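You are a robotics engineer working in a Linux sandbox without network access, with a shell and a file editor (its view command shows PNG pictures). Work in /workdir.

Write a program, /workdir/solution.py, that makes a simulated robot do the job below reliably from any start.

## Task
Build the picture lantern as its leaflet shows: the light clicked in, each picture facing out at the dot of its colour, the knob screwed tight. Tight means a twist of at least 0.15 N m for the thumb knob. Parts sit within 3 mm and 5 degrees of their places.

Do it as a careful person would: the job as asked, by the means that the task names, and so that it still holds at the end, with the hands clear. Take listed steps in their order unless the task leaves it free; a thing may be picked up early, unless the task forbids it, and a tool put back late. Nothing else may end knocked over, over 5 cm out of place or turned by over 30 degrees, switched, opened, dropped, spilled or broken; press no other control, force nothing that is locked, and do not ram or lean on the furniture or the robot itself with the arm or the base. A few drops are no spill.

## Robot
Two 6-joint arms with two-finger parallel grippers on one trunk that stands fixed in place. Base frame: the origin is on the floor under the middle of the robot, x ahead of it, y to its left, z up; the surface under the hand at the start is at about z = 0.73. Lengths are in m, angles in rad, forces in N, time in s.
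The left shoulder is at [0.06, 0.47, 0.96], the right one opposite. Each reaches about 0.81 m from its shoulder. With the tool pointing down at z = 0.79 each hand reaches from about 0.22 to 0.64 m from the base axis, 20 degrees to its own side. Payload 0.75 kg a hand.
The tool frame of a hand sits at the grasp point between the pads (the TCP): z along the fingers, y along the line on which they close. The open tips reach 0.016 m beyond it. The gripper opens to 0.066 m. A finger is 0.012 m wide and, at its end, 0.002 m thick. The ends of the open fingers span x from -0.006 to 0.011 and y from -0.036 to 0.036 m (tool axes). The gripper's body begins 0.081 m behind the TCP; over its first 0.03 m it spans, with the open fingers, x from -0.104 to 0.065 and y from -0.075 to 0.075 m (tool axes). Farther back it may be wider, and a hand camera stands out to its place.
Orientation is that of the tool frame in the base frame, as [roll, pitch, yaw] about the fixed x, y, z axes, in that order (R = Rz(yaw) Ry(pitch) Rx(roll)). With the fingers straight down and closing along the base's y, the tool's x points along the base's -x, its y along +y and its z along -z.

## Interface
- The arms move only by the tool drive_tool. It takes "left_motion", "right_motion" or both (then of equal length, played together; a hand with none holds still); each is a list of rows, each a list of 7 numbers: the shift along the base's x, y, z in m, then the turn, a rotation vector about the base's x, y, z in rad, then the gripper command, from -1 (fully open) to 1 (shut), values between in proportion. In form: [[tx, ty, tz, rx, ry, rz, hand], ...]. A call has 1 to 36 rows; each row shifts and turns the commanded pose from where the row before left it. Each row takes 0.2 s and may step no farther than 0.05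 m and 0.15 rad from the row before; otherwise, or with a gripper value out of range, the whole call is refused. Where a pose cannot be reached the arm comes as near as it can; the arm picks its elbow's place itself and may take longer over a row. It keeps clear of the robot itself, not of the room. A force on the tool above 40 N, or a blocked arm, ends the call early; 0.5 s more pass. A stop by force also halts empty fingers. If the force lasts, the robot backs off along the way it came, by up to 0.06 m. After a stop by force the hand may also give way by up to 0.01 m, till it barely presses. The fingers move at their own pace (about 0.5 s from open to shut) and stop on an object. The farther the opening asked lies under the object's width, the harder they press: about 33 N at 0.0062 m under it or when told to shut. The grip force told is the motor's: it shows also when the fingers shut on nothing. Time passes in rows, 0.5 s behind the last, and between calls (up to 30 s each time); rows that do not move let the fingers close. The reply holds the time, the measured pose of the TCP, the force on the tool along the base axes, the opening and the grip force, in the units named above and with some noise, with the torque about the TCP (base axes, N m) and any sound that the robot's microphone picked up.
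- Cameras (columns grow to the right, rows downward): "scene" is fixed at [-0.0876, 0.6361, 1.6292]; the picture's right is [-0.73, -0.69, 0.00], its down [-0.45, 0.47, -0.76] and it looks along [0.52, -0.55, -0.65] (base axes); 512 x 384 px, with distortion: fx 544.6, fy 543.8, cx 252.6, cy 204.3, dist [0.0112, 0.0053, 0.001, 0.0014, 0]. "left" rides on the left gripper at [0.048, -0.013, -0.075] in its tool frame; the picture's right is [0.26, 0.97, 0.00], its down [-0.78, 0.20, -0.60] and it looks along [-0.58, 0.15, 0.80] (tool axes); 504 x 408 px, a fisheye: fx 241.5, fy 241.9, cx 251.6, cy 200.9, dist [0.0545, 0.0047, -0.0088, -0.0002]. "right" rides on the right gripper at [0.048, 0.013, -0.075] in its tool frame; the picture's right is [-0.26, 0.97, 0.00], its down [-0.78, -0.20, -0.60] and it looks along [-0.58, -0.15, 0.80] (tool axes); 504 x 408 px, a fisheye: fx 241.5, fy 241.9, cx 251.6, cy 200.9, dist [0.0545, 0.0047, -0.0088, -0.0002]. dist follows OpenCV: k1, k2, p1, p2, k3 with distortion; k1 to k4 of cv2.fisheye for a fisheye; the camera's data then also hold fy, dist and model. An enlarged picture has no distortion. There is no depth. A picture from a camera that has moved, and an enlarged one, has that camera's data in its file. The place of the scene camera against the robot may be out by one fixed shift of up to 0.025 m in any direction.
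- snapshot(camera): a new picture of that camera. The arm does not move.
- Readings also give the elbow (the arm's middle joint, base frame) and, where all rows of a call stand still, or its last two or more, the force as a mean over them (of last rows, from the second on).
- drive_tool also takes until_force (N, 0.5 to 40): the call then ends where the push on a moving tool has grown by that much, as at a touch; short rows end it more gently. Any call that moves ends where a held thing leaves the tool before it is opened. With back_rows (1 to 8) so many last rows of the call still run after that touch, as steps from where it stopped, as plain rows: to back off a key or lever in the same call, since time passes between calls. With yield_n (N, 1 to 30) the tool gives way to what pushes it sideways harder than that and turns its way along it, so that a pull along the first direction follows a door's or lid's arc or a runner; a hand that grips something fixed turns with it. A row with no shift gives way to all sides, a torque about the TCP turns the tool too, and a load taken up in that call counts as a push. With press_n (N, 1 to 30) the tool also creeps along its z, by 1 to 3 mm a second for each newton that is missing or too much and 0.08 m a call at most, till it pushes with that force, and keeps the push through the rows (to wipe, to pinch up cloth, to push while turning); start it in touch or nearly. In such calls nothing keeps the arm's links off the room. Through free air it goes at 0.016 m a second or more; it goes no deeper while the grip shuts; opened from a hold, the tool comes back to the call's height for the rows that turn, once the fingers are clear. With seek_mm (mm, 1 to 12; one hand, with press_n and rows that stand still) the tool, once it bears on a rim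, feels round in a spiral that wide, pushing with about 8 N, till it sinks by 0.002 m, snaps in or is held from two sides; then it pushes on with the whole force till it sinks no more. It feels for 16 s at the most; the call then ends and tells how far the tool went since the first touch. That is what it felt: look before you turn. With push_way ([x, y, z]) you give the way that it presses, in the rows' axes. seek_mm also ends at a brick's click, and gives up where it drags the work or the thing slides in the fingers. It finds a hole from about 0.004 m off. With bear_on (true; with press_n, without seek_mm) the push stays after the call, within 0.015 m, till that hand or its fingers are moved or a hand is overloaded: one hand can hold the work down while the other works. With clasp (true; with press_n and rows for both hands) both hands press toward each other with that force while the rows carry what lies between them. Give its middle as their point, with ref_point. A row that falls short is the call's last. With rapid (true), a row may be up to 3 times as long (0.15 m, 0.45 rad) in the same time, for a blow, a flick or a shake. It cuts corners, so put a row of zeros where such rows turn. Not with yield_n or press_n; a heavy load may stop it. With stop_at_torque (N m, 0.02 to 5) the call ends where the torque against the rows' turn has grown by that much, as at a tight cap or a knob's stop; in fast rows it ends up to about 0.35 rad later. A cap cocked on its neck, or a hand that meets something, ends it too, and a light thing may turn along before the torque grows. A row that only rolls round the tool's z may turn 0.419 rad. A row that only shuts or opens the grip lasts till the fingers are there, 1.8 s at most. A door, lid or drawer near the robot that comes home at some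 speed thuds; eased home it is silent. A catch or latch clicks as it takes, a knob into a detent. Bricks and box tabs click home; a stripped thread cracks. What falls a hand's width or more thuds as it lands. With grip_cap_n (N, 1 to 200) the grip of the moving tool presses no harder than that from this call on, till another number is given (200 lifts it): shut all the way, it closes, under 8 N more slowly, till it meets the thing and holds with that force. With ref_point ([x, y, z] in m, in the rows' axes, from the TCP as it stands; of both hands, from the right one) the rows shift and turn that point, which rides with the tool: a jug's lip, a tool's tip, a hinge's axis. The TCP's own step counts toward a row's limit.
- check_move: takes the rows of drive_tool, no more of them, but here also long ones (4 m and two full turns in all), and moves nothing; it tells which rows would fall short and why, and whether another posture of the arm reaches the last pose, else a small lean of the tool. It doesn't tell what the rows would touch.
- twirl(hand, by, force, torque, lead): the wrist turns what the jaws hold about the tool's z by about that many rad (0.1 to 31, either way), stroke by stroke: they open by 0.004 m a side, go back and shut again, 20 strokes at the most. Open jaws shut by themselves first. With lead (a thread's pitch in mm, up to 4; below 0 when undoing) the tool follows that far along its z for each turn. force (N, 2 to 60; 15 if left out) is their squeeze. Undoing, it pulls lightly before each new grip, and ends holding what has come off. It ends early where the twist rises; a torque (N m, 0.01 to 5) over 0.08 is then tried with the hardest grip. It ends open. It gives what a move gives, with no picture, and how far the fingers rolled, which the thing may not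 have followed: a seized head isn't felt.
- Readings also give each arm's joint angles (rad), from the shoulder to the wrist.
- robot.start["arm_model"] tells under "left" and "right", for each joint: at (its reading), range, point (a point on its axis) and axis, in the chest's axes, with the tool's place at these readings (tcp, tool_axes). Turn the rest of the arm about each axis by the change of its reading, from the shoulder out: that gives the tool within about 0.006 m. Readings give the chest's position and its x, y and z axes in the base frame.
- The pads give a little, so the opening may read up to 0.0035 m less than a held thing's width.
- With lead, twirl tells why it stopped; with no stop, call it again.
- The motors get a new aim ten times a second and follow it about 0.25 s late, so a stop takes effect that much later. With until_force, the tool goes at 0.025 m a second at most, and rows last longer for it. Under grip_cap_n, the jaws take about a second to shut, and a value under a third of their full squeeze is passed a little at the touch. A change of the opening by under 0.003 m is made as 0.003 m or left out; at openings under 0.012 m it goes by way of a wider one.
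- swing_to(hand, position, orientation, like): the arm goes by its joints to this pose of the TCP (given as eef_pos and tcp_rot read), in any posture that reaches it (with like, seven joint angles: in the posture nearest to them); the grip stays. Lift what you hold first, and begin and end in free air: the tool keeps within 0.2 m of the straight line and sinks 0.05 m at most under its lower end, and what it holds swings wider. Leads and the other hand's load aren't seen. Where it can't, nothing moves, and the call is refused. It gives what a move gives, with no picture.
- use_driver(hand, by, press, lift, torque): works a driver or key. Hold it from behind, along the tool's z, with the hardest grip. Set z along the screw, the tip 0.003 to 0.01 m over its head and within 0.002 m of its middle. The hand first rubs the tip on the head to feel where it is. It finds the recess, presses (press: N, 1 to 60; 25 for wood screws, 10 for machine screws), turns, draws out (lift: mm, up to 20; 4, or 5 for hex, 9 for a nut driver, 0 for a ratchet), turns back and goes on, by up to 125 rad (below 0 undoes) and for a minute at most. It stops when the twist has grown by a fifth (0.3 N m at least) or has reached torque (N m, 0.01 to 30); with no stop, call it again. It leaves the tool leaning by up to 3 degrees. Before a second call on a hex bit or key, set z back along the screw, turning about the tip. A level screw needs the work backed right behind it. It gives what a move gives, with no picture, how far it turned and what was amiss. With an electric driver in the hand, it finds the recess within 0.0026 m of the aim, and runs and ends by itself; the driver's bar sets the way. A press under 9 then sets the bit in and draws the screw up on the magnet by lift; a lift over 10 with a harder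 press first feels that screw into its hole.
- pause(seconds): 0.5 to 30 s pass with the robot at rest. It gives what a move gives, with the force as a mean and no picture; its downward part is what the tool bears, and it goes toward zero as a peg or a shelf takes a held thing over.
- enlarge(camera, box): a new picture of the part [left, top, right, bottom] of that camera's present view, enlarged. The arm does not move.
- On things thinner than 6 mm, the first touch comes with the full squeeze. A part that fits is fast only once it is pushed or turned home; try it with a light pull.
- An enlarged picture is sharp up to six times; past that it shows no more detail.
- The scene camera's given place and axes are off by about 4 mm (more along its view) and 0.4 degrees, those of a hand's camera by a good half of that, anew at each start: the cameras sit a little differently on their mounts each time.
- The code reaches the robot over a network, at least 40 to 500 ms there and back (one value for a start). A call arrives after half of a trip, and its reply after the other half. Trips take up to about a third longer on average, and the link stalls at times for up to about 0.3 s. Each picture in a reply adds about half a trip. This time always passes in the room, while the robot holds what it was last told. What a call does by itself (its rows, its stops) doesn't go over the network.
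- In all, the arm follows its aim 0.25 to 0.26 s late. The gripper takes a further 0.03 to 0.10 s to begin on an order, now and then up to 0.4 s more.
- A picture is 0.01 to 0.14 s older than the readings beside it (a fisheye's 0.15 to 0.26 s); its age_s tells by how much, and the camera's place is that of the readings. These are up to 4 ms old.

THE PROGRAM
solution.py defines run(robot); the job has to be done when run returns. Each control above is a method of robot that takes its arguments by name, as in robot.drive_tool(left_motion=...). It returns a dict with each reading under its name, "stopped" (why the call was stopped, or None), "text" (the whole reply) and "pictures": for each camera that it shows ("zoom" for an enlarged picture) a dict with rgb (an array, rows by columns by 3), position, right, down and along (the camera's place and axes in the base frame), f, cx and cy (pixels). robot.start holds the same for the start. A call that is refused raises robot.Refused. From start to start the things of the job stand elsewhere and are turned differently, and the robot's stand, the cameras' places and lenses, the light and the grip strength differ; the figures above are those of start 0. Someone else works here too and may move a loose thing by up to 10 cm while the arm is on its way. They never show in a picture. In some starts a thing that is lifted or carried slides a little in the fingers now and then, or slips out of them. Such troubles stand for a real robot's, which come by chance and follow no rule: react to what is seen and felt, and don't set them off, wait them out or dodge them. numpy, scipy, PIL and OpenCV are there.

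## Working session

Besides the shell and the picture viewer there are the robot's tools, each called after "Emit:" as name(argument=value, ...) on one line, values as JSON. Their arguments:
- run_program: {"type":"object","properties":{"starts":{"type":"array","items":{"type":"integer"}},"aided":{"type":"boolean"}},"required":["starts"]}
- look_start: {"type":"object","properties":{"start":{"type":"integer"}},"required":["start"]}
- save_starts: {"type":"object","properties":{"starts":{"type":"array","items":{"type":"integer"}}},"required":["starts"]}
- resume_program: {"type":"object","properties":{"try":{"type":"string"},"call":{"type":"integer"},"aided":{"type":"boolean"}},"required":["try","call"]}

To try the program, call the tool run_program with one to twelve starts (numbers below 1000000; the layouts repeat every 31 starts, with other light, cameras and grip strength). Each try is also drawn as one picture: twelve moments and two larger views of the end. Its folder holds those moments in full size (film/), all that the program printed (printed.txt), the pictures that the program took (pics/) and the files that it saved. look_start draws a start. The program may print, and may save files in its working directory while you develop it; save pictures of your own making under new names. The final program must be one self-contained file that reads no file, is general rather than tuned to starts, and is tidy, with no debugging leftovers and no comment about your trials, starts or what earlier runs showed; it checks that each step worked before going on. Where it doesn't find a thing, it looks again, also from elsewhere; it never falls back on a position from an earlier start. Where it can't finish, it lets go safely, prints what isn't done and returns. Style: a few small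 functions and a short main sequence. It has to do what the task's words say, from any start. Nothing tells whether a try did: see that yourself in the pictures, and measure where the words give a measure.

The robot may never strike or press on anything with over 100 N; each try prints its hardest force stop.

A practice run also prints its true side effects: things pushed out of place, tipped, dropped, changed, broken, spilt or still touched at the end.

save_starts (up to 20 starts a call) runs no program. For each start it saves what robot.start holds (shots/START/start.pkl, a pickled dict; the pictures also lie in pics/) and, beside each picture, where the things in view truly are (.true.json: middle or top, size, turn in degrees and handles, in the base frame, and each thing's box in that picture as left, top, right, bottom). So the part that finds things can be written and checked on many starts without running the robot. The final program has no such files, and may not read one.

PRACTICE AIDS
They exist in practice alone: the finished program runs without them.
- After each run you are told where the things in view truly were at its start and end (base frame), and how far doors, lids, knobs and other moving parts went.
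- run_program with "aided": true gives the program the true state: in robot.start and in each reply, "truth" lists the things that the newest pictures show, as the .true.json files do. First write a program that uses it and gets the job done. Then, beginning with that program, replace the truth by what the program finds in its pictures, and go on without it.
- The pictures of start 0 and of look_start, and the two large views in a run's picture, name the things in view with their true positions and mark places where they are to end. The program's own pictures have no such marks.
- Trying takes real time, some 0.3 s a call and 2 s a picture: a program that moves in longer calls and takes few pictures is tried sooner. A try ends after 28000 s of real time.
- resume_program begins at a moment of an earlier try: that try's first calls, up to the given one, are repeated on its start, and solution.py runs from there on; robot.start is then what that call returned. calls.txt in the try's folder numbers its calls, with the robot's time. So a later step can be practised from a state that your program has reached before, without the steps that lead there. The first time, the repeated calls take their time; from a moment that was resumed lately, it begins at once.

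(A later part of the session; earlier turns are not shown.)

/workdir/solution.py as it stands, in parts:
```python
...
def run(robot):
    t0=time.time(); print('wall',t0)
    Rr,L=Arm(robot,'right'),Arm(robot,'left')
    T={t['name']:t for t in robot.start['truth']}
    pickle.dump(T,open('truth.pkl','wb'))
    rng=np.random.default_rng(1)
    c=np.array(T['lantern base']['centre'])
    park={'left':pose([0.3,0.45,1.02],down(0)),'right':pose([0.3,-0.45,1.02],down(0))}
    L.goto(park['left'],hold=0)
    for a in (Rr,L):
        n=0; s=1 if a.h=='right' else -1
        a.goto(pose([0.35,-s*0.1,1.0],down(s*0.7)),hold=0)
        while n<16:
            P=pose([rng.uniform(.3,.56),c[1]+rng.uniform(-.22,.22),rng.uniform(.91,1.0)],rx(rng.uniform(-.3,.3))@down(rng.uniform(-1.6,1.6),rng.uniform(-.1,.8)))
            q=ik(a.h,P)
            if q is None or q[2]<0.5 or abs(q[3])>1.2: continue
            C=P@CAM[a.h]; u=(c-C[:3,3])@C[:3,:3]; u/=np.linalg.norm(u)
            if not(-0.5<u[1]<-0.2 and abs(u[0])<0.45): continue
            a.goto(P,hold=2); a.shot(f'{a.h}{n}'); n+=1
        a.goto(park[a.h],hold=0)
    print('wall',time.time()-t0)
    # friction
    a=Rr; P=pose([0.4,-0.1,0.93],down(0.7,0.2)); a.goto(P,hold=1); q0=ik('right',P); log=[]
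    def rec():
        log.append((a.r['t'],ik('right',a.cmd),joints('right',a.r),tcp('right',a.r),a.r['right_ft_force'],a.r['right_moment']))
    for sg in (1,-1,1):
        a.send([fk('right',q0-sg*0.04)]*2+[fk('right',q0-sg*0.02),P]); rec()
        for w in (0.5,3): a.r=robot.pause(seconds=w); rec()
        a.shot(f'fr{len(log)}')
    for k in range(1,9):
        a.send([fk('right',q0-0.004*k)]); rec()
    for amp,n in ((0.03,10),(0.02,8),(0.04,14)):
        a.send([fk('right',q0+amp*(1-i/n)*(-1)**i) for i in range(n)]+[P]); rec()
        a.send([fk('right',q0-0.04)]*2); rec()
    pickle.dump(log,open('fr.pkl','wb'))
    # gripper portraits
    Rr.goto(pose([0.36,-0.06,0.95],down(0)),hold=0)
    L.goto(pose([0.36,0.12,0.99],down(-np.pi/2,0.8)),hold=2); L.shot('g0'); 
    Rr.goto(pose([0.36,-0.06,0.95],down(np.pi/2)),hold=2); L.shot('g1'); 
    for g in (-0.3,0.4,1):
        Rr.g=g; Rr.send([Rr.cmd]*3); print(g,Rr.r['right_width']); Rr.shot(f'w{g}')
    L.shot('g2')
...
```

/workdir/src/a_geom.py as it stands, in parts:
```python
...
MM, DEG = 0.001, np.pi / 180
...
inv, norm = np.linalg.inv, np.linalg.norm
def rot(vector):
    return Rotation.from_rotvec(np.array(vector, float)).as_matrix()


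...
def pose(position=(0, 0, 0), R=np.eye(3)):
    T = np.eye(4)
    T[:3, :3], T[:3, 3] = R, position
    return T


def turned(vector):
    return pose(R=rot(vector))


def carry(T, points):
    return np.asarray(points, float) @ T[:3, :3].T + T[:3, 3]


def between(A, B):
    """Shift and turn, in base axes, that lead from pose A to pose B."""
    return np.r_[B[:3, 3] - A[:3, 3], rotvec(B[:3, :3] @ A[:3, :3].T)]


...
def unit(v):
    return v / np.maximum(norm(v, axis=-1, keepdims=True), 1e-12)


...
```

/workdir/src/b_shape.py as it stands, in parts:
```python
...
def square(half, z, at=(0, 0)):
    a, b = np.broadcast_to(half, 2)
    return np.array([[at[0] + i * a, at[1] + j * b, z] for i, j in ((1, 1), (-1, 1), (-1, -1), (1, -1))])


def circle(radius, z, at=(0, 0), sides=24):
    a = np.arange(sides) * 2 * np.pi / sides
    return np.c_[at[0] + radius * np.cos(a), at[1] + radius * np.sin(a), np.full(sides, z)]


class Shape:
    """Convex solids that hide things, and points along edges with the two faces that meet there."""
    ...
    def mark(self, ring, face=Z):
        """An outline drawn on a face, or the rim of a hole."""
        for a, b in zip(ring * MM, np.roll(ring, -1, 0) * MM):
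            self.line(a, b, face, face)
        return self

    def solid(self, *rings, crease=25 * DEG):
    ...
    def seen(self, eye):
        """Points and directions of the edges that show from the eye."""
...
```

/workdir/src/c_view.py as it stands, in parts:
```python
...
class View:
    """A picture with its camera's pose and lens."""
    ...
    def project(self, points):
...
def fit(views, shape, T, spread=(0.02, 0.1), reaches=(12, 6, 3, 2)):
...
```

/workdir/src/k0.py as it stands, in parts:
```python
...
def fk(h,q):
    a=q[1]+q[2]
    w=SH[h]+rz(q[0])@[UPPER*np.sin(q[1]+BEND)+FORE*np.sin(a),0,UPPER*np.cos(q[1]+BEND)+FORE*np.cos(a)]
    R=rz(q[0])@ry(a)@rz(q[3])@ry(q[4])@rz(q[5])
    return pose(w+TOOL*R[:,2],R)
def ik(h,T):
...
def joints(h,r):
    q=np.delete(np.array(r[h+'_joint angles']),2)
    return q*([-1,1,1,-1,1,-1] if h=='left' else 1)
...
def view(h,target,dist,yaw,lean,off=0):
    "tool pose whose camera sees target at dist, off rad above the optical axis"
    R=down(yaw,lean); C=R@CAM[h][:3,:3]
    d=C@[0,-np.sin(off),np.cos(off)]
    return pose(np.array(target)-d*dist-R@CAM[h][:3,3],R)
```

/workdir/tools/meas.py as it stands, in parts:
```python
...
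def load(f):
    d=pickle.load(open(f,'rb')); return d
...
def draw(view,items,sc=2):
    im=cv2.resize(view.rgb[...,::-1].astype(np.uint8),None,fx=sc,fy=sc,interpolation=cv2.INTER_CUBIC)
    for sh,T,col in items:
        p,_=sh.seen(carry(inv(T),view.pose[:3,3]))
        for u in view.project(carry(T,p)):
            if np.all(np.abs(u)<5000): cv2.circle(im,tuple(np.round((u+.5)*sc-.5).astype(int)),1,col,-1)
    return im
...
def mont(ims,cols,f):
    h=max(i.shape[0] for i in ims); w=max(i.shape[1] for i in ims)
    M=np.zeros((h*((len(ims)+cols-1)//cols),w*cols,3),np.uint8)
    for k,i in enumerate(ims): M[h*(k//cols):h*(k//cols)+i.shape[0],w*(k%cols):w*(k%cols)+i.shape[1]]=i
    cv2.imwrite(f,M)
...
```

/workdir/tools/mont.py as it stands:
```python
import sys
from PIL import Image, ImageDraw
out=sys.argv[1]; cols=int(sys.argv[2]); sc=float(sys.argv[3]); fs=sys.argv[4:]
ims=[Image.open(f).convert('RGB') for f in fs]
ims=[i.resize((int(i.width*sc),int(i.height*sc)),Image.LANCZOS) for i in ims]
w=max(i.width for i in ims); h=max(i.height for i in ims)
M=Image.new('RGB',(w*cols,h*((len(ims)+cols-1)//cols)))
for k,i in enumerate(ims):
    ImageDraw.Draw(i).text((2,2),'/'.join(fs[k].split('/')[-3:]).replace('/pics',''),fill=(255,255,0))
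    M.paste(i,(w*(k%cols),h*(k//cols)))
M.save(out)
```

Emit:
run_program(starts=[0,1,2,3], aided=true)

```text
start 0: the program crashed; ended at 179 s after 91 calls; force stops 0; side effects: none; picture: runs/005_start0/film.png
truly, at the start (base frame, m): lantern base middle [0.574, -0.013, 0.743], turned 24.0 degrees; corner post middle [0.54, 0.325, 0.79], turned -90.0 degrees; corner post middle [0.54, 0.265, 0.79], turned -90.0 degrees; corner post middle [0.54, 0.205, 0.79], turned -90.0 degrees; corner post middle [0.54, 0.145, 0.79], turned -90.0 degrees; blue picture panel middle [0.683, 0.295, 0.779], turned -90.0 degrees; orange picture panel middle [0.61, 0.295, 0.779], turned -90.0 degrees; green picture panel middle [0.61, 0.175, 0.779], turned -90.0 degrees; purple picture panel middle [0.683, 0.175, 0.779], turned -90.0 degrees; light globe middle [0.467, -0.161, 0.751], turned 161.0 degrees; ceiling plate middle [0.65, -0.22, 0.772], turned -90.0 degrees; lantern roof middle [0.683, -0.416, 0.764], turned 143.0 degrees; light module middle [0.54, -0.385, 0.752], turned 180.0 degrees; thumb knob middle [0.48, -0.259, 0.739], turned -82.0 degrees
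truly, at the end (base frame, m): lantern base middle [0.574, -0.013, 0.743], turned 24.0 degrees; corner post middle [0.54, 0.265, 0.79], turned -90.0 degrees; corner post middle [0.54, 0.205, 0.79], turned -90.0 degrees; corner post middle [0.54, 0.145, 0.79], turned -90.0 degrees; blue picture panel middle [0.683, 0.295, 0.779], turned -90.0 degrees; orange picture panel middle [0.61, 0.295, 0.779], turned -90.0 degrees; green picture panel middle [0.61, 0.175, 0.779], turned -90.0 degrees; purple picture panel middle [0.683, 0.175, 0.779], turned -90.0 degrees; light globe middle [0.467, -0.161, 0.751], turned 161.0 degrees; ceiling plate middle [0.65, -0.22, 0.772], turned -90.0 degrees; lantern roof middle [0.683, -0.416, 0.764], turned 143.0 degrees; light module middle [0.54, -0.385, 0.752], turned 180.0 degrees; thumb knob middle [0.48, -0.259, 0.739], turned -82.0 degrees; lantern roof board middle [0.61, -0.295, 0.738], turned -90.0 degrees; lantern wall board middle [0.61, 0.235, 0.738], turned -90.0 degrees
wall 1798672596.2774122
wall 115.07722973823547
Traceback (most recent call last):
  File "solution.py", line 35, in run
    a.send([fk('right',q0+amp*(1-i/n)*(-1)**i) for i in range(n)]+[P]); rec()
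    ~~~~~~^^^^^^^^^^^^^^^^^^^^^^^^^^^^^^^^^^^^^^^^^^^^^^^^^^^^^^^^^^^^
  File "/workdir/src/k0.py", line 45, in send
    s.r=s.robot.drive_tool(**{s.h+'_motion':rows},**k)
        ~~~~~~~~~~~~~~~~~~^^^^^^^^^^^^^^^^^^^^^^^^^^^^
Refused: row 1 steps farther than a row can; nothing moved

start 1: the program crashed; ended at 141 s after 91 calls; force stops 0; side effects: none; picture: runs/005_start1/film.png
truly, at the start (base frame, m): lantern base middle [0.571, 0.111, 0.743], turned -93.0 degrees; corner post middle [0.49, 0.425, 0.79], turned -90.0 degrees; corner post middle [0.49, 0.365, 0.79], turned -90.0 degrees; corner post middle [0.49, 0.305, 0.79], turned -90.0 degrees; corner post middle [0.49, 0.245, 0.79], turned -90.0 degrees; blue picture panel middle [0.632, 0.395, 0.779], turned -90.0 degrees; orange picture panel middle [0.56, 0.395, 0.779], turned -90.0 degrees; green picture panel middle [0.56, 0.275, 0.779], turned -90.0 degrees; purple picture panel middle [0.632, 0.275, 0.779], turned -90.0 degrees; light globe middle [0.416, -0.163, 0.751], turned 178.0 degrees; ceiling plate middle [0.602, -0.134, 0.772], turned -90.0 degrees; lantern roof middle [0.654, -0.344, 0.764], turned -56.0 degrees; light module middle [0.493, -0.3, 0.752], turned -180.0 degrees; thumb knob middle [0.457, 0.048, 0.739], turned 165.0 degrees; lantern roof board middle [0.562, -0.21, 0.738], turned -90.0 degrees; lantern wall board middle [0.56, 0.335, 0.738], turned -90.0 degrees
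truly, at the end (base frame, m): lantern base middle [0.571, 0.111, 0.743], turned -93.0 degrees; corner post middle [0.49, 0.425, 0.79], turned -90.0 degrees; corner post middle [0.49, 0.365, 0.79], turned -90.0 degrees; corner post middle [0.49, 0.305, 0.79], turned -90.0 degrees; corner post middle [0.49, 0.245, 0.79], turned -90.0 degrees; blue picture panel middle [0.632, 0.395, 0.779], turned -90.0 degrees; orange picture panel middle [0.56, 0.395, 0.779], turned -90.0 degrees; green picture panel middle [0.56, 0.275, 0.779], turned -90.0 degrees; purple picture panel middle [0.632, 0.275, 0.779], turned -90.0 degrees; light globe middle [0.416, -0.163, 0.751], turned 178.0 degrees; ceiling plate middle [0.602, -0.134, 0.772], turned -90.0 degrees; lantern roof middle [0.654, -0.344, 0.764], turned -56.0 degrees; light module middle [0.493, -0.3, 0.752], turned -180.0 degrees; thumb knob middle [0.457, 0.048, 0.739], turned 165.0 degrees; lantern roof board middle [0.562, -0.21, 0.738], turned -90.0 degrees; lantern wall board middle [0.56, 0.335, 0.738], turned -90.0 degrees
wall 1798672601.3512022
wall 101.12803435325623
Traceback (most recent call last):
  File "solution.py", line 35, in run
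    a.send([fk('right',q0+amp*(1-i/n)*(-1)**i) for i in range(n)]+[P]); rec()
    ~~~~~~^^^^^^^^^^^^^^^^^^^^^^^^^^^^^^^^^^^^^^^^^^^^^^^^^^^^^^^^^^^^
  File "/workdir/src/k0.py", line 45, in send
    s.r=s.robot.drive_tool(**{s.h+'_motion':rows},**k)
        ~~~~~~~~~~~~~~~~~~^^^^^^^^^^^^^^^^^^^^^^^^^^^^
Refused: row 1 steps farther than a row can; nothing moved

start 2: the program crashed; ended at 158 s after 91 calls; force stops 0; side effects: none; picture: runs/005_start2/film.png
truly, at the start (base frame, m): lantern base middle [0.504, 0.027, 0.743], turned 151.0 degrees; corner post middle [0.49, 0.375, 0.79], turned -90.0 degrees; corner post middle [0.49, 0.315, 0.79], turned -90.0 degrees; corner post middle [0.49, 0.255, 0.79], turned -90.0 degrees; corner post middle [0.49, 0.195, 0.79], turned -90.0 degrees; blue picture panel middle [0.633, 0.345, 0.779], turned -90.0 degrees; orange picture panel middle [0.56, 0.345, 0.779], turned -90.0 degrees; green picture panel middle [0.56, 0.225, 0.779], turned -90.0 degrees; purple picture panel middle [0.633, 0.225, 0.779], turned -90.0 degrees; light globe middle [0.429, -0.156, 0.751], turned -13.0 degrees; ceiling plate middle [0.6, -0.17, 0.772], turned -90.0 degrees; lantern roof middle [0.678, -0.329, 0.763], turned -54.0 degrees; light module middle [0.489, -0.414, 0.747], turned -72.0 degrees; thumb knob middle [0.432, -0.236, 0.739], turned -173.0 degrees; lantern roof board middle [0.56, -0.245, 0.738], turned -90.0 degrees; lantern wall board middle [0.56, 0.285, 0.738], turned -90.0 degrees
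truly, at the end (base frame, m): lantern base middle [0.504, 0.027, 0.743], turned 151.0 degrees; corner post middle [0.49, 0.375, 0.79], turned -90.0 degrees; corner post middle [0.49, 0.315, 0.79], turned -90.0 degrees; corner post middle [0.49, 0.255, 0.79], turned -90.0 degrees; corner post middle [0.49, 0.195, 0.79], turned -90.0 degrees; blue picture panel middle [0.633, 0.345, 0.779], turned -90.0 degrees; orange picture panel middle [0.56, 0.345, 0.779], turned -90.0 degrees; green picture panel middle [0.56, 0.225, 0.779], turned -90.0 degrees; purple picture panel middle [0.633, 0.225, 0.779], turned -90.0 degrees; light globe middle [0.429, -0.156, 0.751], turned -13.0 degrees; ceiling plate middle [0.6, -0.17, 0.772], turned -90.0 degrees; lantern roof middle [0.678, -0.329, 0.763], turned -54.0 degrees; light module middle [0.489, -0.414, 0.747], turned -72.0 degrees; thumb knob middle [0.432, -0.236, 0.739], turned -173.0 degrees; lantern roof board middle [0.56, -0.245, 0.738], turned -90.0 degrees; lantern leaflet middle [0.796, 0.026, 0.863], turned -88.0 degrees
wall 1798672603.0343168
wall 103.90120077133179
Traceback (most recent call last):
  File "solution.py", line 35, in run
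    a.send([fk('right',q0+amp*(1-i/n)*(-1)**i) for i in range(n)]+[P]); rec()
    ~~~~~~^^^^^^^^^^^^^^^^^^^^^^^^^^^^^^^^^^^^^^^^^^^^^^^^^^^^^^^^^^^^
  File "/workdir/src/k0.py", line 45, in send
    s.r=s.robot.drive_tool(**{s.h+'_motion':rows},**k)
        ~~~~~~~~~~~~~~~~~~^^^^^^^^^^^^^^^^^^^^^^^^^^^^
Refused: row 1 steps farther than a row can; nothing moved

start 3: the program crashed; ended at 151 s after 91 calls; force stops 0; side effects: none; picture: runs/005_start3/film.png
truly, at the start (base frame, m): lantern base middle [0.598, 0.068, 0.743], turned -23.0 degrees; corner post middle [0.49, 0.425, 0.79], turned -90.0 degrees; corner post middle [0.49, 0.365, 0.79], turned -90.0 degrees; corner post middle [0.49, 0.305, 0.79], turned -90.0 degrees; corner post middle [0.49, 0.245, 0.79], turned -90.0 degrees; blue picture panel middle [0.632, 0.395, 0.779], turned -90.0 degrees; orange picture panel middle [0.56, 0.395, 0.779], turned -90.0 degrees; green picture panel middle [0.56, 0.275, 0.779], turned -90.0 degrees; purple picture panel middle [0.632, 0.275, 0.779], turned -90.0 degrees; light globe middle [0.464, -0.182, 0.768], turned -175.0 degrees; ceiling plate middle [0.6, -0.12, 0.772], turned -90.0 degrees; lantern roof middle [0.661, -0.288, 0.764], turned 103.0 degrees; light module middle [0.49, -0.285, 0.752], turned 180.0 degrees; thumb knob middle [0.433, -0.083, 0.739], turned -28.0 degrees
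truly, at the end (base frame, m): lantern base middle [0.598, 0.068, 0.743], turned -23.0 degrees; corner post middle [0.49, 0.425, 0.79], turned -90.0 degrees; corner post middle [0.49, 0.365, 0.79], turned -90.0 degrees; corner post middle [0.49, 0.305, 0.79], turned -90.0 degrees; corner post middle [0.49, 0.245, 0.79], turned -90.0 degrees; blue picture panel middle [0.632, 0.395, 0.779], turned -90.0 degrees; orange picture panel middle [0.56, 0.395, 0.779], turned -90.0 degrees; green picture panel middle [0.56, 0.275, 0.779], turned -90.0 degrees; purple picture panel middle [0.632, 0.275, 0.779], turned -90.0 degrees; light globe middle [0.464, -0.182, 0.768], turned -175.0 degrees; ceiling plate middle [0.6, -0.12, 0.772], turned -90.0 degrees; lantern roof middle [0.661, -0.288, 0.764], turned 103.0 degrees; light module middle [0.49, -0.285, 0.752], turned 180.0 degrees; thumb knob middle [0.433, -0.083, 0.739], turned -28.0 degrees; lantern roof board middle [0.56, -0.195, 0.738], turned -90.0 degrees; lantern wall board middle [0.56, 0.335, 0.738], turned -90.0 degrees
wall 1798672603.283027
wall 101.70385837554932
Traceback (most recent call last):
  File "solution.py", line 35, in run
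    a.send([fk('right',q0+amp*(1-i/n)*(-1)**i) for i in range(n)]+[P]); rec()
    ~~~~~~^^^^^^^^^^^^^^^^^^^^^^^^^^^^^^^^^^^^^^^^^^^^^^^^^^^^^^^^^^^^
  File "/workdir/src/k0.py", line 45, in send
    s.r=s.robot.drive_tool(**{s.h+'_motion':rows},**k)
        ~~~~~~~~~~~~~~~~~~^^^^^^^^^^^^^^^^^^^^^^^^^^^^
Refused: row 1 steps farther than a row can; nothing moved
```

```bash
cd /workdir; ls runs; grep wall runs/*/printed.txt
```

```text
001_start0
003_start0
004_start0
005_start0
005_start1
005_start2
005_start3
runs/005_start0/printed.txt:wall 1798672596.2774122
runs/005_start0/printed.txt:wall 115.07722973823547
runs/005_start1/printed.txt:wall 1798672601.3512022
runs/005_start1/printed.txt:wall 101.12803435325623
runs/005_start2/printed.txt:wall 1798672603.0343168
runs/005_start2/printed.txt:wall 103.90120077133179
runs/005_start3/printed.txt:wall 1798672603.283027
runs/005_start3/printed.txt:wall 101.70385837554932
```

```bash
cd /workdir; python3 - <<'E'
s=open('solution.py').read()
s=s.replace("for a in (Rr,L):\n        n=0","for a in ():\n        n=0").replace("((0.03,10),(0.02,8),(0.04,14))","((0.012,10),(0.02,8),(0.02,14))").replace("q0-0.04)]*2); rec()","q0-0.02)]*2); rec()").replace("q0-0.004*k","q0-0.003*k")
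s=s.replace("[fk('right',q0-sg*0.04)]*2+[fk('right',q0-sg*0.02),P]","[fk('right',q0-sg*0.03)]*2+[fk('right',q0-sg*0.015),P]")
open('solution.py','w').write(s)
E
cat >> src/c_view.py <<'E'

def edge_field(view, scale):
    """Per pixel of the shrunk picture: the doubled direction of its edge, longer where it is clear."""
    image = np.sqrt(cv2.GaussianBlur(view.rgb, (0, 0), 0.5 / scale) + 8)
    image = cv2.warpAffine(image, np.eye(2, 3) * scale, tuple((view.size * scale).astype(int).tolist()))
    gx, gy = cv2.Sobel(image, -1, 1, 0) / 8, cv2.Sobel(image, -1, 0, 1) / 8
    xx, yy, xy = (gx * gx).sum(2), (gy * gy).sum(2), (gx * gy).sum(2)
    field = np.dstack([xx - yy, 2 * xy]) / (xx + yy + 0.06)[..., None]
    return cv2.GaussianBlur(field, (0, 0), 0.8)


def search(view, shape, guesses, span, keep=4):
    """The best places for the shape, shifting each guess across the line of sight."""
    eye, found = view.pose[:3, 3], []
    axes = np.linalg.svd([guesses[0][:3, 3] - eye])[2][1:]
    per_metre = norm(view.project(guesses[0][:3, 3] + 1e-4 * axes) - view.project(guesses[0][:3, 3]), axis=1).mean() / 1e-4
    step = max(span / 12, 1.5 / per_metre)
    scale = 1.5 / (step * per_metre)
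    field = edge_field(view, scale)
    grid = np.array(list(itertools.product(np.arange(-span, span + step / 2, step), repeat=2)))
    for T in guesses:
        points, directions = shape.seen(carry(inv(T), eye))
        stride = max(1, len(points) // 250)
        points, directions = carry(T, points[::stride]), directions[::stride] @ T[:3, :3].T
        pixels = view.project(points)
        a, b = unit(view.project(points + 1e-4 * directions) - pixels).T
        slopes = np.stack([view.project(points + 1e-4 * axis) - pixels for axis in axes]) / 1e-4
        places = ((pixels + np.tensordot(grid, slopes, 1)) * scale).astype(np.float32)
        scores = (cv2.remap(field, places, None, cv2.INTER_LINEAR) * np.c_[b * b - a * a, -2 * a * b]).sum(2).mean(1)
        for _ in range(2):
            best = scores.argmax()
            found.append((scores[best], pose(T[:3, 3] + grid[best] @ axes, T[:3, :3])))
            scores[norm(grid - grid[best], axis=1) < 3 * step] = -1
    return [T for _, T in sorted(found, key=lambda f: -f[0])[:keep]], 1 / scale
E
cat > tmp/c1.py <<'E'
exec(open('/workdir/tools/meas.py').read())
import time
base=Shape().solid(square(75,0),square(75,26)).mark(circle(22.4,26))
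for x,y,_ in square(46,0): base.mark(square(6.3,26,(x,y)))
for x,y,_ in circle(63,0,sides=4): base.mark(circle(8.5,26,(x,y),12))
out=[];ims=[];t0=time.time()
for s in range(4):
    t=pickle.load(open(f'/workdir/runs/005_start{s}/truth.pkl','rb'))['lantern base']
    T0=pose([*t['centre'][:2],0.73],rot(t['yaw']*DEG*Z))
    for h in 'right','left':
        for n in range(16):
            d=load(f'/workdir/runs/005_start{s}/{h}{n}.pkl'); v=View(d['pic'])
            c,px=search(v,base,[T0@turned(a*DEG*Z) for a in (-6,-3,0,3,6)],0.035,keep=3)
            T,q,r=max((fit([v],base,T,reaches=(6,4,3,2,2)) for T in c),key=lambda f:f[1])
            E=T0@inv(T); tc=pose(d['read'][h+'_eef_pos'],Rotation.from_euler('xyz',d['read'][h+'_tcp_rot']).as_matrix())
            e=between(tc,E@tc)
            if s==0: print(s,h,n,round(q,2),round(r,2),e[:3]*1000,e[3:]/DEG)
            out.append((s,h,d['read'][h+'_joint angles'],tc,E@tc,q,d['cmd'],d['read'][h+'_ft_force'],d['read'][h+'_moment']))
            if q<0.7: ims.append(draw(v,[(base,T0,(0,0,255)),(base,T,(0,255,0))],.7))
pickle.dump(out,open('/workdir/tmp/cal.pkl','wb')); print(len(ims),time.time()-t0)
mont(ims[:15],5,'/workdir/tmp/a.png')
E
python3 tmp/c1.py
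```

```text
0 right 0 0.97 0.32 [-9.59  4.91  4.24] [0.28 1.23 2.57]
0 right 1 0.79 0.39 [-8.61  9.4  10.43] [-0.62 -0.93  1.26]
0 right 2 0.91 0.29 [-8.95  6.08  0.79] [-0.38  1.66  2.27]
0 right 3 0.85 0.28 [-10.85   7.12  -1.03] [-0.82  1.83  1.84]
0 right 4 0.94 0.32 [-3.75 -0.23  8.63] [ 0.28 -2.33  0.99]
0 right 5 0.94 0.3 [-5.56  5.91  4.61] [1.01 1.32 2.96]
0 right 6 0.92 0.26 [-3.95  1.74  7.  ] [ 0.38 -1.97  1.15]
0 right 7 0.62 0.31 [-6.82  8.42  3.9 ] [0.52 0.69 2.35]
0 right 8 0.98 0.29 [-1.82 -2.26  8.86] [ 0.2  -2.75  0.39]
0 right 9 0.86 0.29 [-6.58  7.13  3.19] [0.61 1.51 2.57]
0 right 10 0.98 0.28 [-6.68  5.25  4.31] [ 1.04 -0.25  2.35]
0 right 11 0.88 0.25 [-10.03   6.64   2.14] [-0.34  0.36  2.14]
0 right 12 0.9 0.24 [-7.76  4.47  3.61] [-0.   -0.49  1.98]
0 right 13 0.96 0.3 [-8.45  5.02  4.84] [0.28 0.81 2.63]
0 right 14 0.87 0.27 [-4.96  3.04  6.18] [ 1.04 -1.27  1.45]
0 right 15 0.99 0.21 [-5.52  2.79  7.16] [ 0.95 -0.22  2.58]
0 left 0 0.87 0.35 [9.06 3.09 2.16] [ 0.22  0.1  -0.98]
0 left 1 0.8 0.36 [9.12 2.37 6.06] [ 0.84  0.87 -0.79]
0 left 2 0.99 0.29 [ 9.08 -0.97 -1.29] [ 0.7  0.3 -0.7]
0 left 3 0.88 0.32 [ 5.13 -4.84 -0.29] [ 0.78 -0.12 -0.71]
0 left 4 0.93 0.42 [6.34 5.85 8.03] [ 0.67  0.75 -0.82]
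0 left 5 0.88 0.37 [ 8.05 -2.47  1.87] [ 0.55  0.59 -0.79]
0 left 6 0.72 0.24 [ 1.67  7.78 -4.09] [ 0.07  0.03 -0.75]
0 left 7 0.79 0.48 [8.92 0.17 5.83] [ 1.07  1.2  -0.4 ]
0 left 8 0.87 0.35 [ 6.09 -3.27 -1.22] [ 0.5   0.06 -0.7 ]
0 left 9 0.86 0.35 [ 6.52 -4.54  0.86] [ 0.76  0.14 -0.8 ]
0 left 10 0.74 0.44 [ 8.44 -0.08  3.34] [ 0.51  0.45 -0.74]
0 left 11 0.82 0.38 [ 5.59 -2.54  2.44] [ 0.52  0.21 -0.97]
0 left 12 0.98 0.36 [ 9.3  -1.39  3.48] [ 0.81  0.65 -0.72]
0 left 13 0.77 0.47 [8.29 1.08 7.16] [ 1.1   1.13 -0.35]
0 left 14 0.73 0.38 [ 8.35 -0.28  1.4 ] [ 0.48  0.6  -0.91]
0 left 15 0.92 0.33 [ 5.43 -5.3  -0.9 ] [ 0.71  0.09 -0.77]
3 11.684859275817871
```

Emit:
run_program(starts=[1], aided=true)

```text
start 1: the program ran to its end; ended at 61 s after 40 calls; force stops 0; side effects: none; picture: runs/006_start1/film.png
truly, at the start (base frame, m): lantern base middle [0.571, 0.111, 0.743], turned -93.0 degrees; corner post middle [0.49, 0.425, 0.79], turned -90.0 degrees; corner post middle [0.49, 0.365, 0.79], turned -90.0 degrees; corner post middle [0.49, 0.305, 0.79], turned -90.0 degrees; corner post middle [0.49, 0.245, 0.79], turned -90.0 degrees; blue picture panel middle [0.632, 0.395, 0.779], turned -90.0 degrees; orange picture panel middle [0.56, 0.395, 0.779], turned -90.0 degrees; green picture panel middle [0.56, 0.275, 0.779], turned -90.0 degrees; purple picture panel middle [0.632, 0.275, 0.779], turned -90.0 degrees; light globe middle [0.416, -0.163, 0.751], turned 178.0 degrees; ceiling plate middle [0.602, -0.134, 0.772], turned -90.0 degrees; lantern roof middle [0.654, -0.344, 0.764], turned -56.0 degrees; light module middle [0.493, -0.3, 0.752], turned -180.0 degrees; thumb knob middle [0.457, 0.048, 0.739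], turned 165.0 degrees; lantern roof board middle [0.562, -0.21, 0.738], turned -90.0 degrees; lantern wall board middle [0.56, 0.335, 0.738], turned -90.0 degrees
truly, at the end (base frame, m): lantern base middle [0.571, 0.111, 0.743], turned -93.0 degrees; corner post middle [0.49, 0.425, 0.79], turned -90.0 degrees; corner post middle [0.49, 0.365, 0.79], turned -90.0 degrees; corner post middle [0.49, 0.305, 0.79], turned -90.0 degrees; corner post middle [0.49, 0.245, 0.79], turned -90.0 degrees; blue picture panel middle [0.632, 0.395, 0.779], turned -90.0 degrees; orange picture panel middle [0.56, 0.395, 0.779], turned -90.0 degrees; green picture panel middle [0.56, 0.275, 0.779], turned -90.0 degrees; purple picture panel middle [0.632, 0.275, 0.779], turned -90.0 degrees; light globe middle [0.416, -0.163, 0.751], turned 178.0 degrees; ceiling plate middle [0.602, -0.134, 0.772], turned -90.0 degrees; lantern roof middle [0.654, -0.344, 0.764], turned -56.0 degrees; light module middle [0.493, -0.3, 0.752], turned -180.0 degrees; thumb knob middle [0.457, 0.048, 0.739], turned 165.0 degrees; lantern roof board middle [0.562, -0.21, 0.738], turned -90.0 degrees; lantern wall board middle [0.56, 0.335, 0.738], turned -90.0 degrees
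wall 1798672792.3451085
wall 1.1852989196777344
-0.3 0.043
0.4 0.02
1 0.0
wall 39.95261216163635
```

```bash
cd /workdir; cat > tmp/c2.py <<'E'
import sys; sys.path.insert(0,'/workdir/src')
from k0 import *
np.set_printoptions(precision=2,suppress=True,linewidth=180)
out=pickle.load(open('/workdir/tmp/cal.pkl','rb'))
def jac(h,q):
    T=fk(h,q); return np.stack([step(T,fk(h,q+1e-6*e))/1e-6 for e in np.eye(6)],1)
def skew(v): return np.cross(np.eye(3),v)
for s in range(4):
  for h in 'right','left':
    D=[o for o in out if o[0]==s and o[1]==h and o[5]>0.6]
    W=np.array([1e3]*3+[57.3*2]*3)
    A=[];b=[];Q=[]
    for o in D:
        q=joints(h,{h+'_joint angles':o[2]}); J=jac(h,q); e=step(o[3],o[4]); T=o[3]; R=T[:3,:3]
        tau=J[2]   # lever of a weight at the TCP
        Pw=np.eye(6); Pw[:3,3:]=-skew(T[:3,3]-[.57,0,.75])
        Pt=np.zeros((6,6)); Pt[:3,:3]=R; Pt[3:,3:]=R
        A.append(np.c_[J,J*tau,Pw,Pt]*W[:,None]); b.append(e*W); Q.append(np.r_[np.linalg.solve(J,e)*57.3,q,tau])
    A=np.concatenate(A); b=np.concatenate(b)
    pri=np.r_[[.03]*6,[.03]*6,[.0007,.0007,.0003,1e-5,1e-5,.005],[.001]*3,[.005]*3]
    x=np.linalg.lstsq(np.r_[A,np.diag(0.5/pri)],np.r_[b,np.zeros(24)],rcond=None)[0]
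    r=(b-A@x).reshape(-1,6)/[1,1,1,2,2,2]
    print(s,h,'off',x[:6]*57.3,'comp',x[6:12]*57.3,'res',r.std(0))
    if s==0 and h=='right': print(np.array(Q)[:,:12]); print(r)
log=pickle.load(open('/workdir/runs/006_start1/fr.pkl','rb'))
q0=log[0][1]
for t,qc,q,T,F,M in log:
    print(t,(qc-q0)*1e3,(ik('right',T)-qc)*1e3,(q-qc)*1e3,step(fk('right',qc),T)[:3]*1e3,jac('right',q).T@np.r_[F,M])
E
python3 tmp/c2.py; R=runs/006_start1; python3 tools/mont.py tmp/a.png 3 1.2 $R/g?.png $R/w*.png
```

```text
0 right off [-0.01 -0.27  0.02  1.24 -1.55 -2.95] comp [ 0.    0.62 -1.28 -1.29 -1.29 -0.  ] res [0.93 1.56 1.28 0.47 0.18 0.25]
[[ 0.59 -0.82  0.06  1.82 -0.56 -2.6   1.27  0.46  1.38 -0.6   1.11  0.95]
 [ 1.87 -1.1  -0.19 -1.33  0.97  0.95  0.63  0.41  1.45 -0.06  1.03  0.12]
 [ 0.71 -0.38 -0.32  1.93 -0.36 -2.87  1.22  0.43  1.57 -0.82  1.11  2.01]
 [ 1.31  0.01 -0.73  2.42  0.22 -2.9   1.24  0.16  2.04 -0.93  1.01  1.95]
 [ 0.29 -2.24  2.22  0.07 -1.87 -1.6   0.4   0.45  1.5   0.43  0.95 -0.59]
 [ 0.17 -0.74  0.04  1.83 -0.82 -2.71  1.13  0.74  0.83 -0.42  1.49  1.38]
 [ 0.6  -1.47  1.42 -0.41 -1.67 -0.81  0.68  0.31  1.68  0.2   0.59  0.12]
 [ 0.84 -0.21 -0.68  1.34  0.11 -2.17  1.01  0.24  1.69 -0.38  1.06  1.24]
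 [-0.04 -2.1   1.8   0.15 -1.67 -1.93  0.29  0.39  1.44  0.7   1.11 -1.31]
 [ 0.37 -0.3  -0.64  1.83 -0.36 -2.78  1.17  0.51  1.3  -0.5   1.29  1.69]
 [ 0.61 -1.02  0.88  0.9  -1.14 -1.81  0.91  0.36  1.42 -0.18  1.09  0.33]
 [ 1.47 -0.79  0.32  1.04  0.26 -1.7   0.91  0.01  2.05 -0.76  0.71  1.16]
 [ 0.81 -1.22  1.37 -0.08 -0.89 -0.91  0.72  0.35  1.67 -0.5   0.64  0.66]
 [ 0.49 -0.88  0.28  1.61 -0.73 -2.54  1.2   0.58  1.2  -0.59  1.07  1.13]
 [ 0.62 -1.27  1.17  0.23 -1.44 -1.16  0.88  0.35  1.64  0.1   0.73 -0.4 ]
 [ 0.13 -1.79  2.19  1.32 -1.84 -2.21  1.04  0.79  0.69 -0.23  1.19  0.37]]
[[-0.63 -0.7   1.18  0.42  0.25  0.27]
 [-2.95  4.49  3.64 -1.52 -0.14 -0.82]
 [-0.5  -0.64 -0.65 -0.06 -0.11  0.16]
 [-0.67  1.11 -0.46 -0.28 -0.14  0.07]
 [-0.7  -1.4   0.48 -0.4  -0.05 -0.2 ]
 [ 0.35 -2.41 -0.38  0.33  0.18  0.19]
 [ 0.99 -0.   -0.93  0.02 -0.32 -0.08]
 [ 0.77  1.17 -0.12 -0.23 -0.06  0.06]
 [ 0.53 -0.81  1.57 -0.45  0.25 -0.11]
 [ 0.39 -0.88 -0.41  0.08  0.07  0.08]
 [ 0.25 -0.11 -1.66  0.18 -0.06  0.07]
 [ 0.13  1.41  0.26 -0.13 -0.22  0.18]
 [ 0.44 -0.01 -1.51 -0.08 -0.27  0.09]
 [-0.2  -0.76  0.61  0.39  0.07  0.28]
 [-0.07  0.68 -1.14  0.1   0.08 -0.06]
 [ 1.07 -1.71 -0.58  0.52  0.25  0.15]]
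0 left off [ 0.01 -1.07  0.27  0.39  0.26  0.34] comp [-0.   -1.62 -0.12  0.95  2.88 -0.  ] res [0.79 1.52 1.79 0.38 0.39 0.23]
1 right off [-0.37  0.39 -0.51  0.31  1.56 -3.24] comp [ 0.    0.01  0.19  1.02 -0.09 -0.  ] res [0.71 0.92 1.24 0.27 0.27 0.15]
1 left off [-0.06 -0.14 -0.57  1.88  3.18  2.72] comp [ 0.   -0.86 -0.89 -0.08 -1.63  0.  ] res [1.11 0.69 0.97 0.36 0.29 0.13]
2 right off [-1.06 -0.74 -1.55  2.05  2.04 -0.79] comp [ 0.   -1.25 -3.74  2.76  0.94  0.  ] res [1.43 1.1  1.22 0.39 0.47 0.21]
2 left off [-0.95 -0.53  0.16  2.89 -0.14  0.77] comp [ 0.   -0.74 -0.05  0.7  -1.06 -0.  ] res [0.65 0.86 1.03 0.38 0.2  0.11]
3 right off [-0.65 -0.25  0.4   1.4   1.1   3.32] comp [ 0.   -0.7   1.23  0.61 -0.76  0.  ] res [1.21 0.98 0.97 0.16 0.32 0.14]
3 left off [ 0.46  0.16 -0.54 -0.37  2.27 -0.98] comp [-0.   -0.05 -1.04  0.89  0.36 -0.  ] res [0.43 0.78 0.79 0.24 0.11 0.08]
5.7 [0. 0. 0. 0. 0. 0.] [-10.08  -9.57  -5.02  15.99   2.56 -17.27] [ -9.53  -8.35  -8.3   17.01   4.99 -17.26] [ 2.4 -0.7  6.3] [-0.03 -1.04 -0.78 -0.11 -0.18 -0.09]
6.9 [0. 0. 0. 0. 0. 0.] [ -9.82  -8.78  -1.26  16.8    3.95 -17.25] [ -9.53  -6.35  -4.3   17.01   4.99 -17.26] [ 1.3 -1.5  4.6] [-0.88 -0.95 -0.79 -0.38 -0.22 -0.06]
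10.6 [0. 0. 0. 0. 0. 0.] [ -9.59  -7.82  -0.64  17.03   4.36 -17.09] [ -9.53  -6.35  -2.3   17.01   4.99 -17.26] [ 1.  -1.6  3.9] [-0.15 -0.54 -0.38 -0.17 -0.05 -0.08]
12.4 [0. 0. 0. 0. 0. 0.] [ -4.75  16.92   8.02  21.35  10.68 -10.46] [ -4.53  17.65   5.7   22.01  11.99 -10.26] [ -4.4  -2.8 -11.5] [-0.22  1.53  1.19  0.02  0.23  0.1 ]
13.6 [0. 0. 0. 0. 0. 0.] [ -4.66  15.79   7.28  21.03  10.56 -10.28] [ -4.53  17.65   4.7   22.01  11.99 -10.26] [ -4.2  -2.6 -10.7] [0.15 1.28 0.98 0.12 0.21 0.05]
17.3 [0. 0. 0. 0. 0. 0.] [ -5.39  14.65   5.76  21.67   9.12 -11.37] [ -5.53  15.65   2.7   22.01  11.99 -10.26] [-3.5 -2.2 -9.6] [0.63 0.9  0.52 0.28 0.03 0.07]
19.3 [0. 0. 0. 0. 0. 0.] [-12.23  -8.55   3.6   20.47  -1.47 -25.17] [-12.53  -6.35   2.7   21.01  -0.01 -24.26] [ 1.5 -2.1  3.1] [-0.23 -0.56 -0.9  -0.18 -0.44 -0.07]
20.5 [0. 0. 0. 0. 0. 0.] [-11.98  -9.11   8.94  20.81  -3.27 -25.  ] [-12.53  -6.35   5.7   21.01  -0.01 -24.26] [ 0.6 -2.8  1.7] [-0.56 -0.68 -1.08 -0.29 -0.49 -0.06]
24.2 [0. 0. 0. 0. 0. 0.] [-12.04  -8.91   9.74  21.1   -2.28 -25.16] [-11.53  -6.35   7.7   21.01  -2.01 -24.26] [ 0.3 -3.1  1.3] [-0.08 -0.49 -0.76 -0.1  -0.32 -0.07]
25.4 [-3. -3. -3. -3. -3. -3.] [ -8.29  -5.68  10.71  22.7    9.72 -20.68] [ -8.53  -3.35   8.7   24.01   9.99 -21.26] [-3.11 -3.65 -1.13] [0.02 0.3  1.19 0.04 0.79 0.02]
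26.3 [-6. -6. -6. -6. -6. -6.] [ -5.73  -3.51  14.9   19.86   5.99 -18.42] [ -5.53  -0.35  11.7   21.01   8.99 -18.26] [-4.01 -3.49 -3.48] [-0.02  0.54  1.41  0.04  0.84 -0.  ]
27.2 [-9. -9. -9. -9. -9. -9.] [ -2.98   0.33  12.37  20.01   8.97 -14.46] [ -2.53   2.65   9.7   21.01   8.99 -15.26] [-5.   -2.5  -4.75] [-0.22  1.02  1.46 -0.01  0.69  0.06]
28.1 [-12. -12. -12. -12. -12. -12.] [ -0.75   2.75  10.57  22.86  11.34 -14.23] [ -0.53   5.65   9.7   22.01  11.99 -14.26] [-6.19 -1.39 -5.53] [0.12 0.75 1.57 0.15 0.85 0.07]
29.0 [-15. -15. -15. -15. -15. -15.] [ -4.59   5.57   9.4   25.92   6.64 -18.1 ] [ -4.53   6.65   6.7   27.01   7.99 -20.26] [-4.36 -1.45 -6.43] [-0.17  0.51  0.37 -0.05  0.11  0.05]
29.9 [-18. -18. -18. -18. -18. -18.] [ -2.04   7.95  13.12  20.39   5.41 -16.38] [ -1.53   9.65   9.7   21.01   8.99 -17.26] [-5.12 -1.8  -8.86] [-0.09  1.2   1.27 -0.02  0.49 -0.  ]
30.8 [-21. -21. -21. -21. -21. -21.] [ -3.27  10.4   15.23  24.24   7.74 -17.93] [ -4.53  12.65  11.7   24.01   9.99 -19.26] [ -5.86  -2.52 -10.99] [-0.51  1.25  1.14 -0.16  0.39  0.02]
31.7 [-24. -24. -24. -24. -24. -24.] [ -0.56  15.06   9.61  22.41  10.13 -15.  ] [ -1.53  15.65   8.7   24.01   9.99 -16.26] [ -5.9   -1.02 -11.65] [-0.23  1.11  0.52 -0.01 -0.01  0.05]
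34.6 [0. 0. 0. 0. 0. 0.] [ -5.28  -8.63   5.27  19.33   5.98 -13.76] [ -5.53  -6.35   4.7   21.01   6.99 -16.26] [-2.2 -1.3  2.3] [ 0.06 -0.77 -0.4   0.11  0.06  0.03]
35.8 [-20. -20. -20. -20. -20. -20.] [ -4.97  10.63  17.14  22.08   4.73 -13.11] [ -5.53  13.65  13.7   21.01   5.99 -11.26] [ -4.95  -3.35 -11.58] [-0.06  1.7   1.38  0.09  0.35  0.08]
38.3 [0. 0. 0. 0. 0. 0.] [ -9.33  -3.74   4.96  17.64  -0.3  -21.83] [ -9.53  -3.35   4.7   17.01   0.99 -21.26] [ 0.3 -2.   0.2] [-0.13 -0.61 -0.6  -0.02 -0.15 -0.02]
39.5 [-20. -20. -20. -20. -20. -20.] [ -6.21  14.94  11.63  22.67   5.88 -15.61] [ -5.53  16.65  10.7   21.01   5.99 -15.26] [ -3.75  -2.85 -11.98] [0.24 1.15 0.74 0.14 0.15 0.05]
43.2 [0. 0. 0. 0. 0. 0.] [-10.46  -1.07   5.93  20.17   0.79 -21.06] [ -9.53   0.65   4.7   19.01   0.99 -19.26] [ 0.  -2.5 -1.5] [-0.23 -0.46 -0.88 -0.07 -0.42 -0.05]
44.3 [-20. -20. -20. -20. -20. -20.] [ -2.95  10.13  18.52  24.05   6.68 -14.99] [ -3.53  11.65  15.7   25.01   6.99 -17.26] [ -6.45  -2.95 -11.88] [0.02 1.5  1.21 0.1  0.31 0.07]
```

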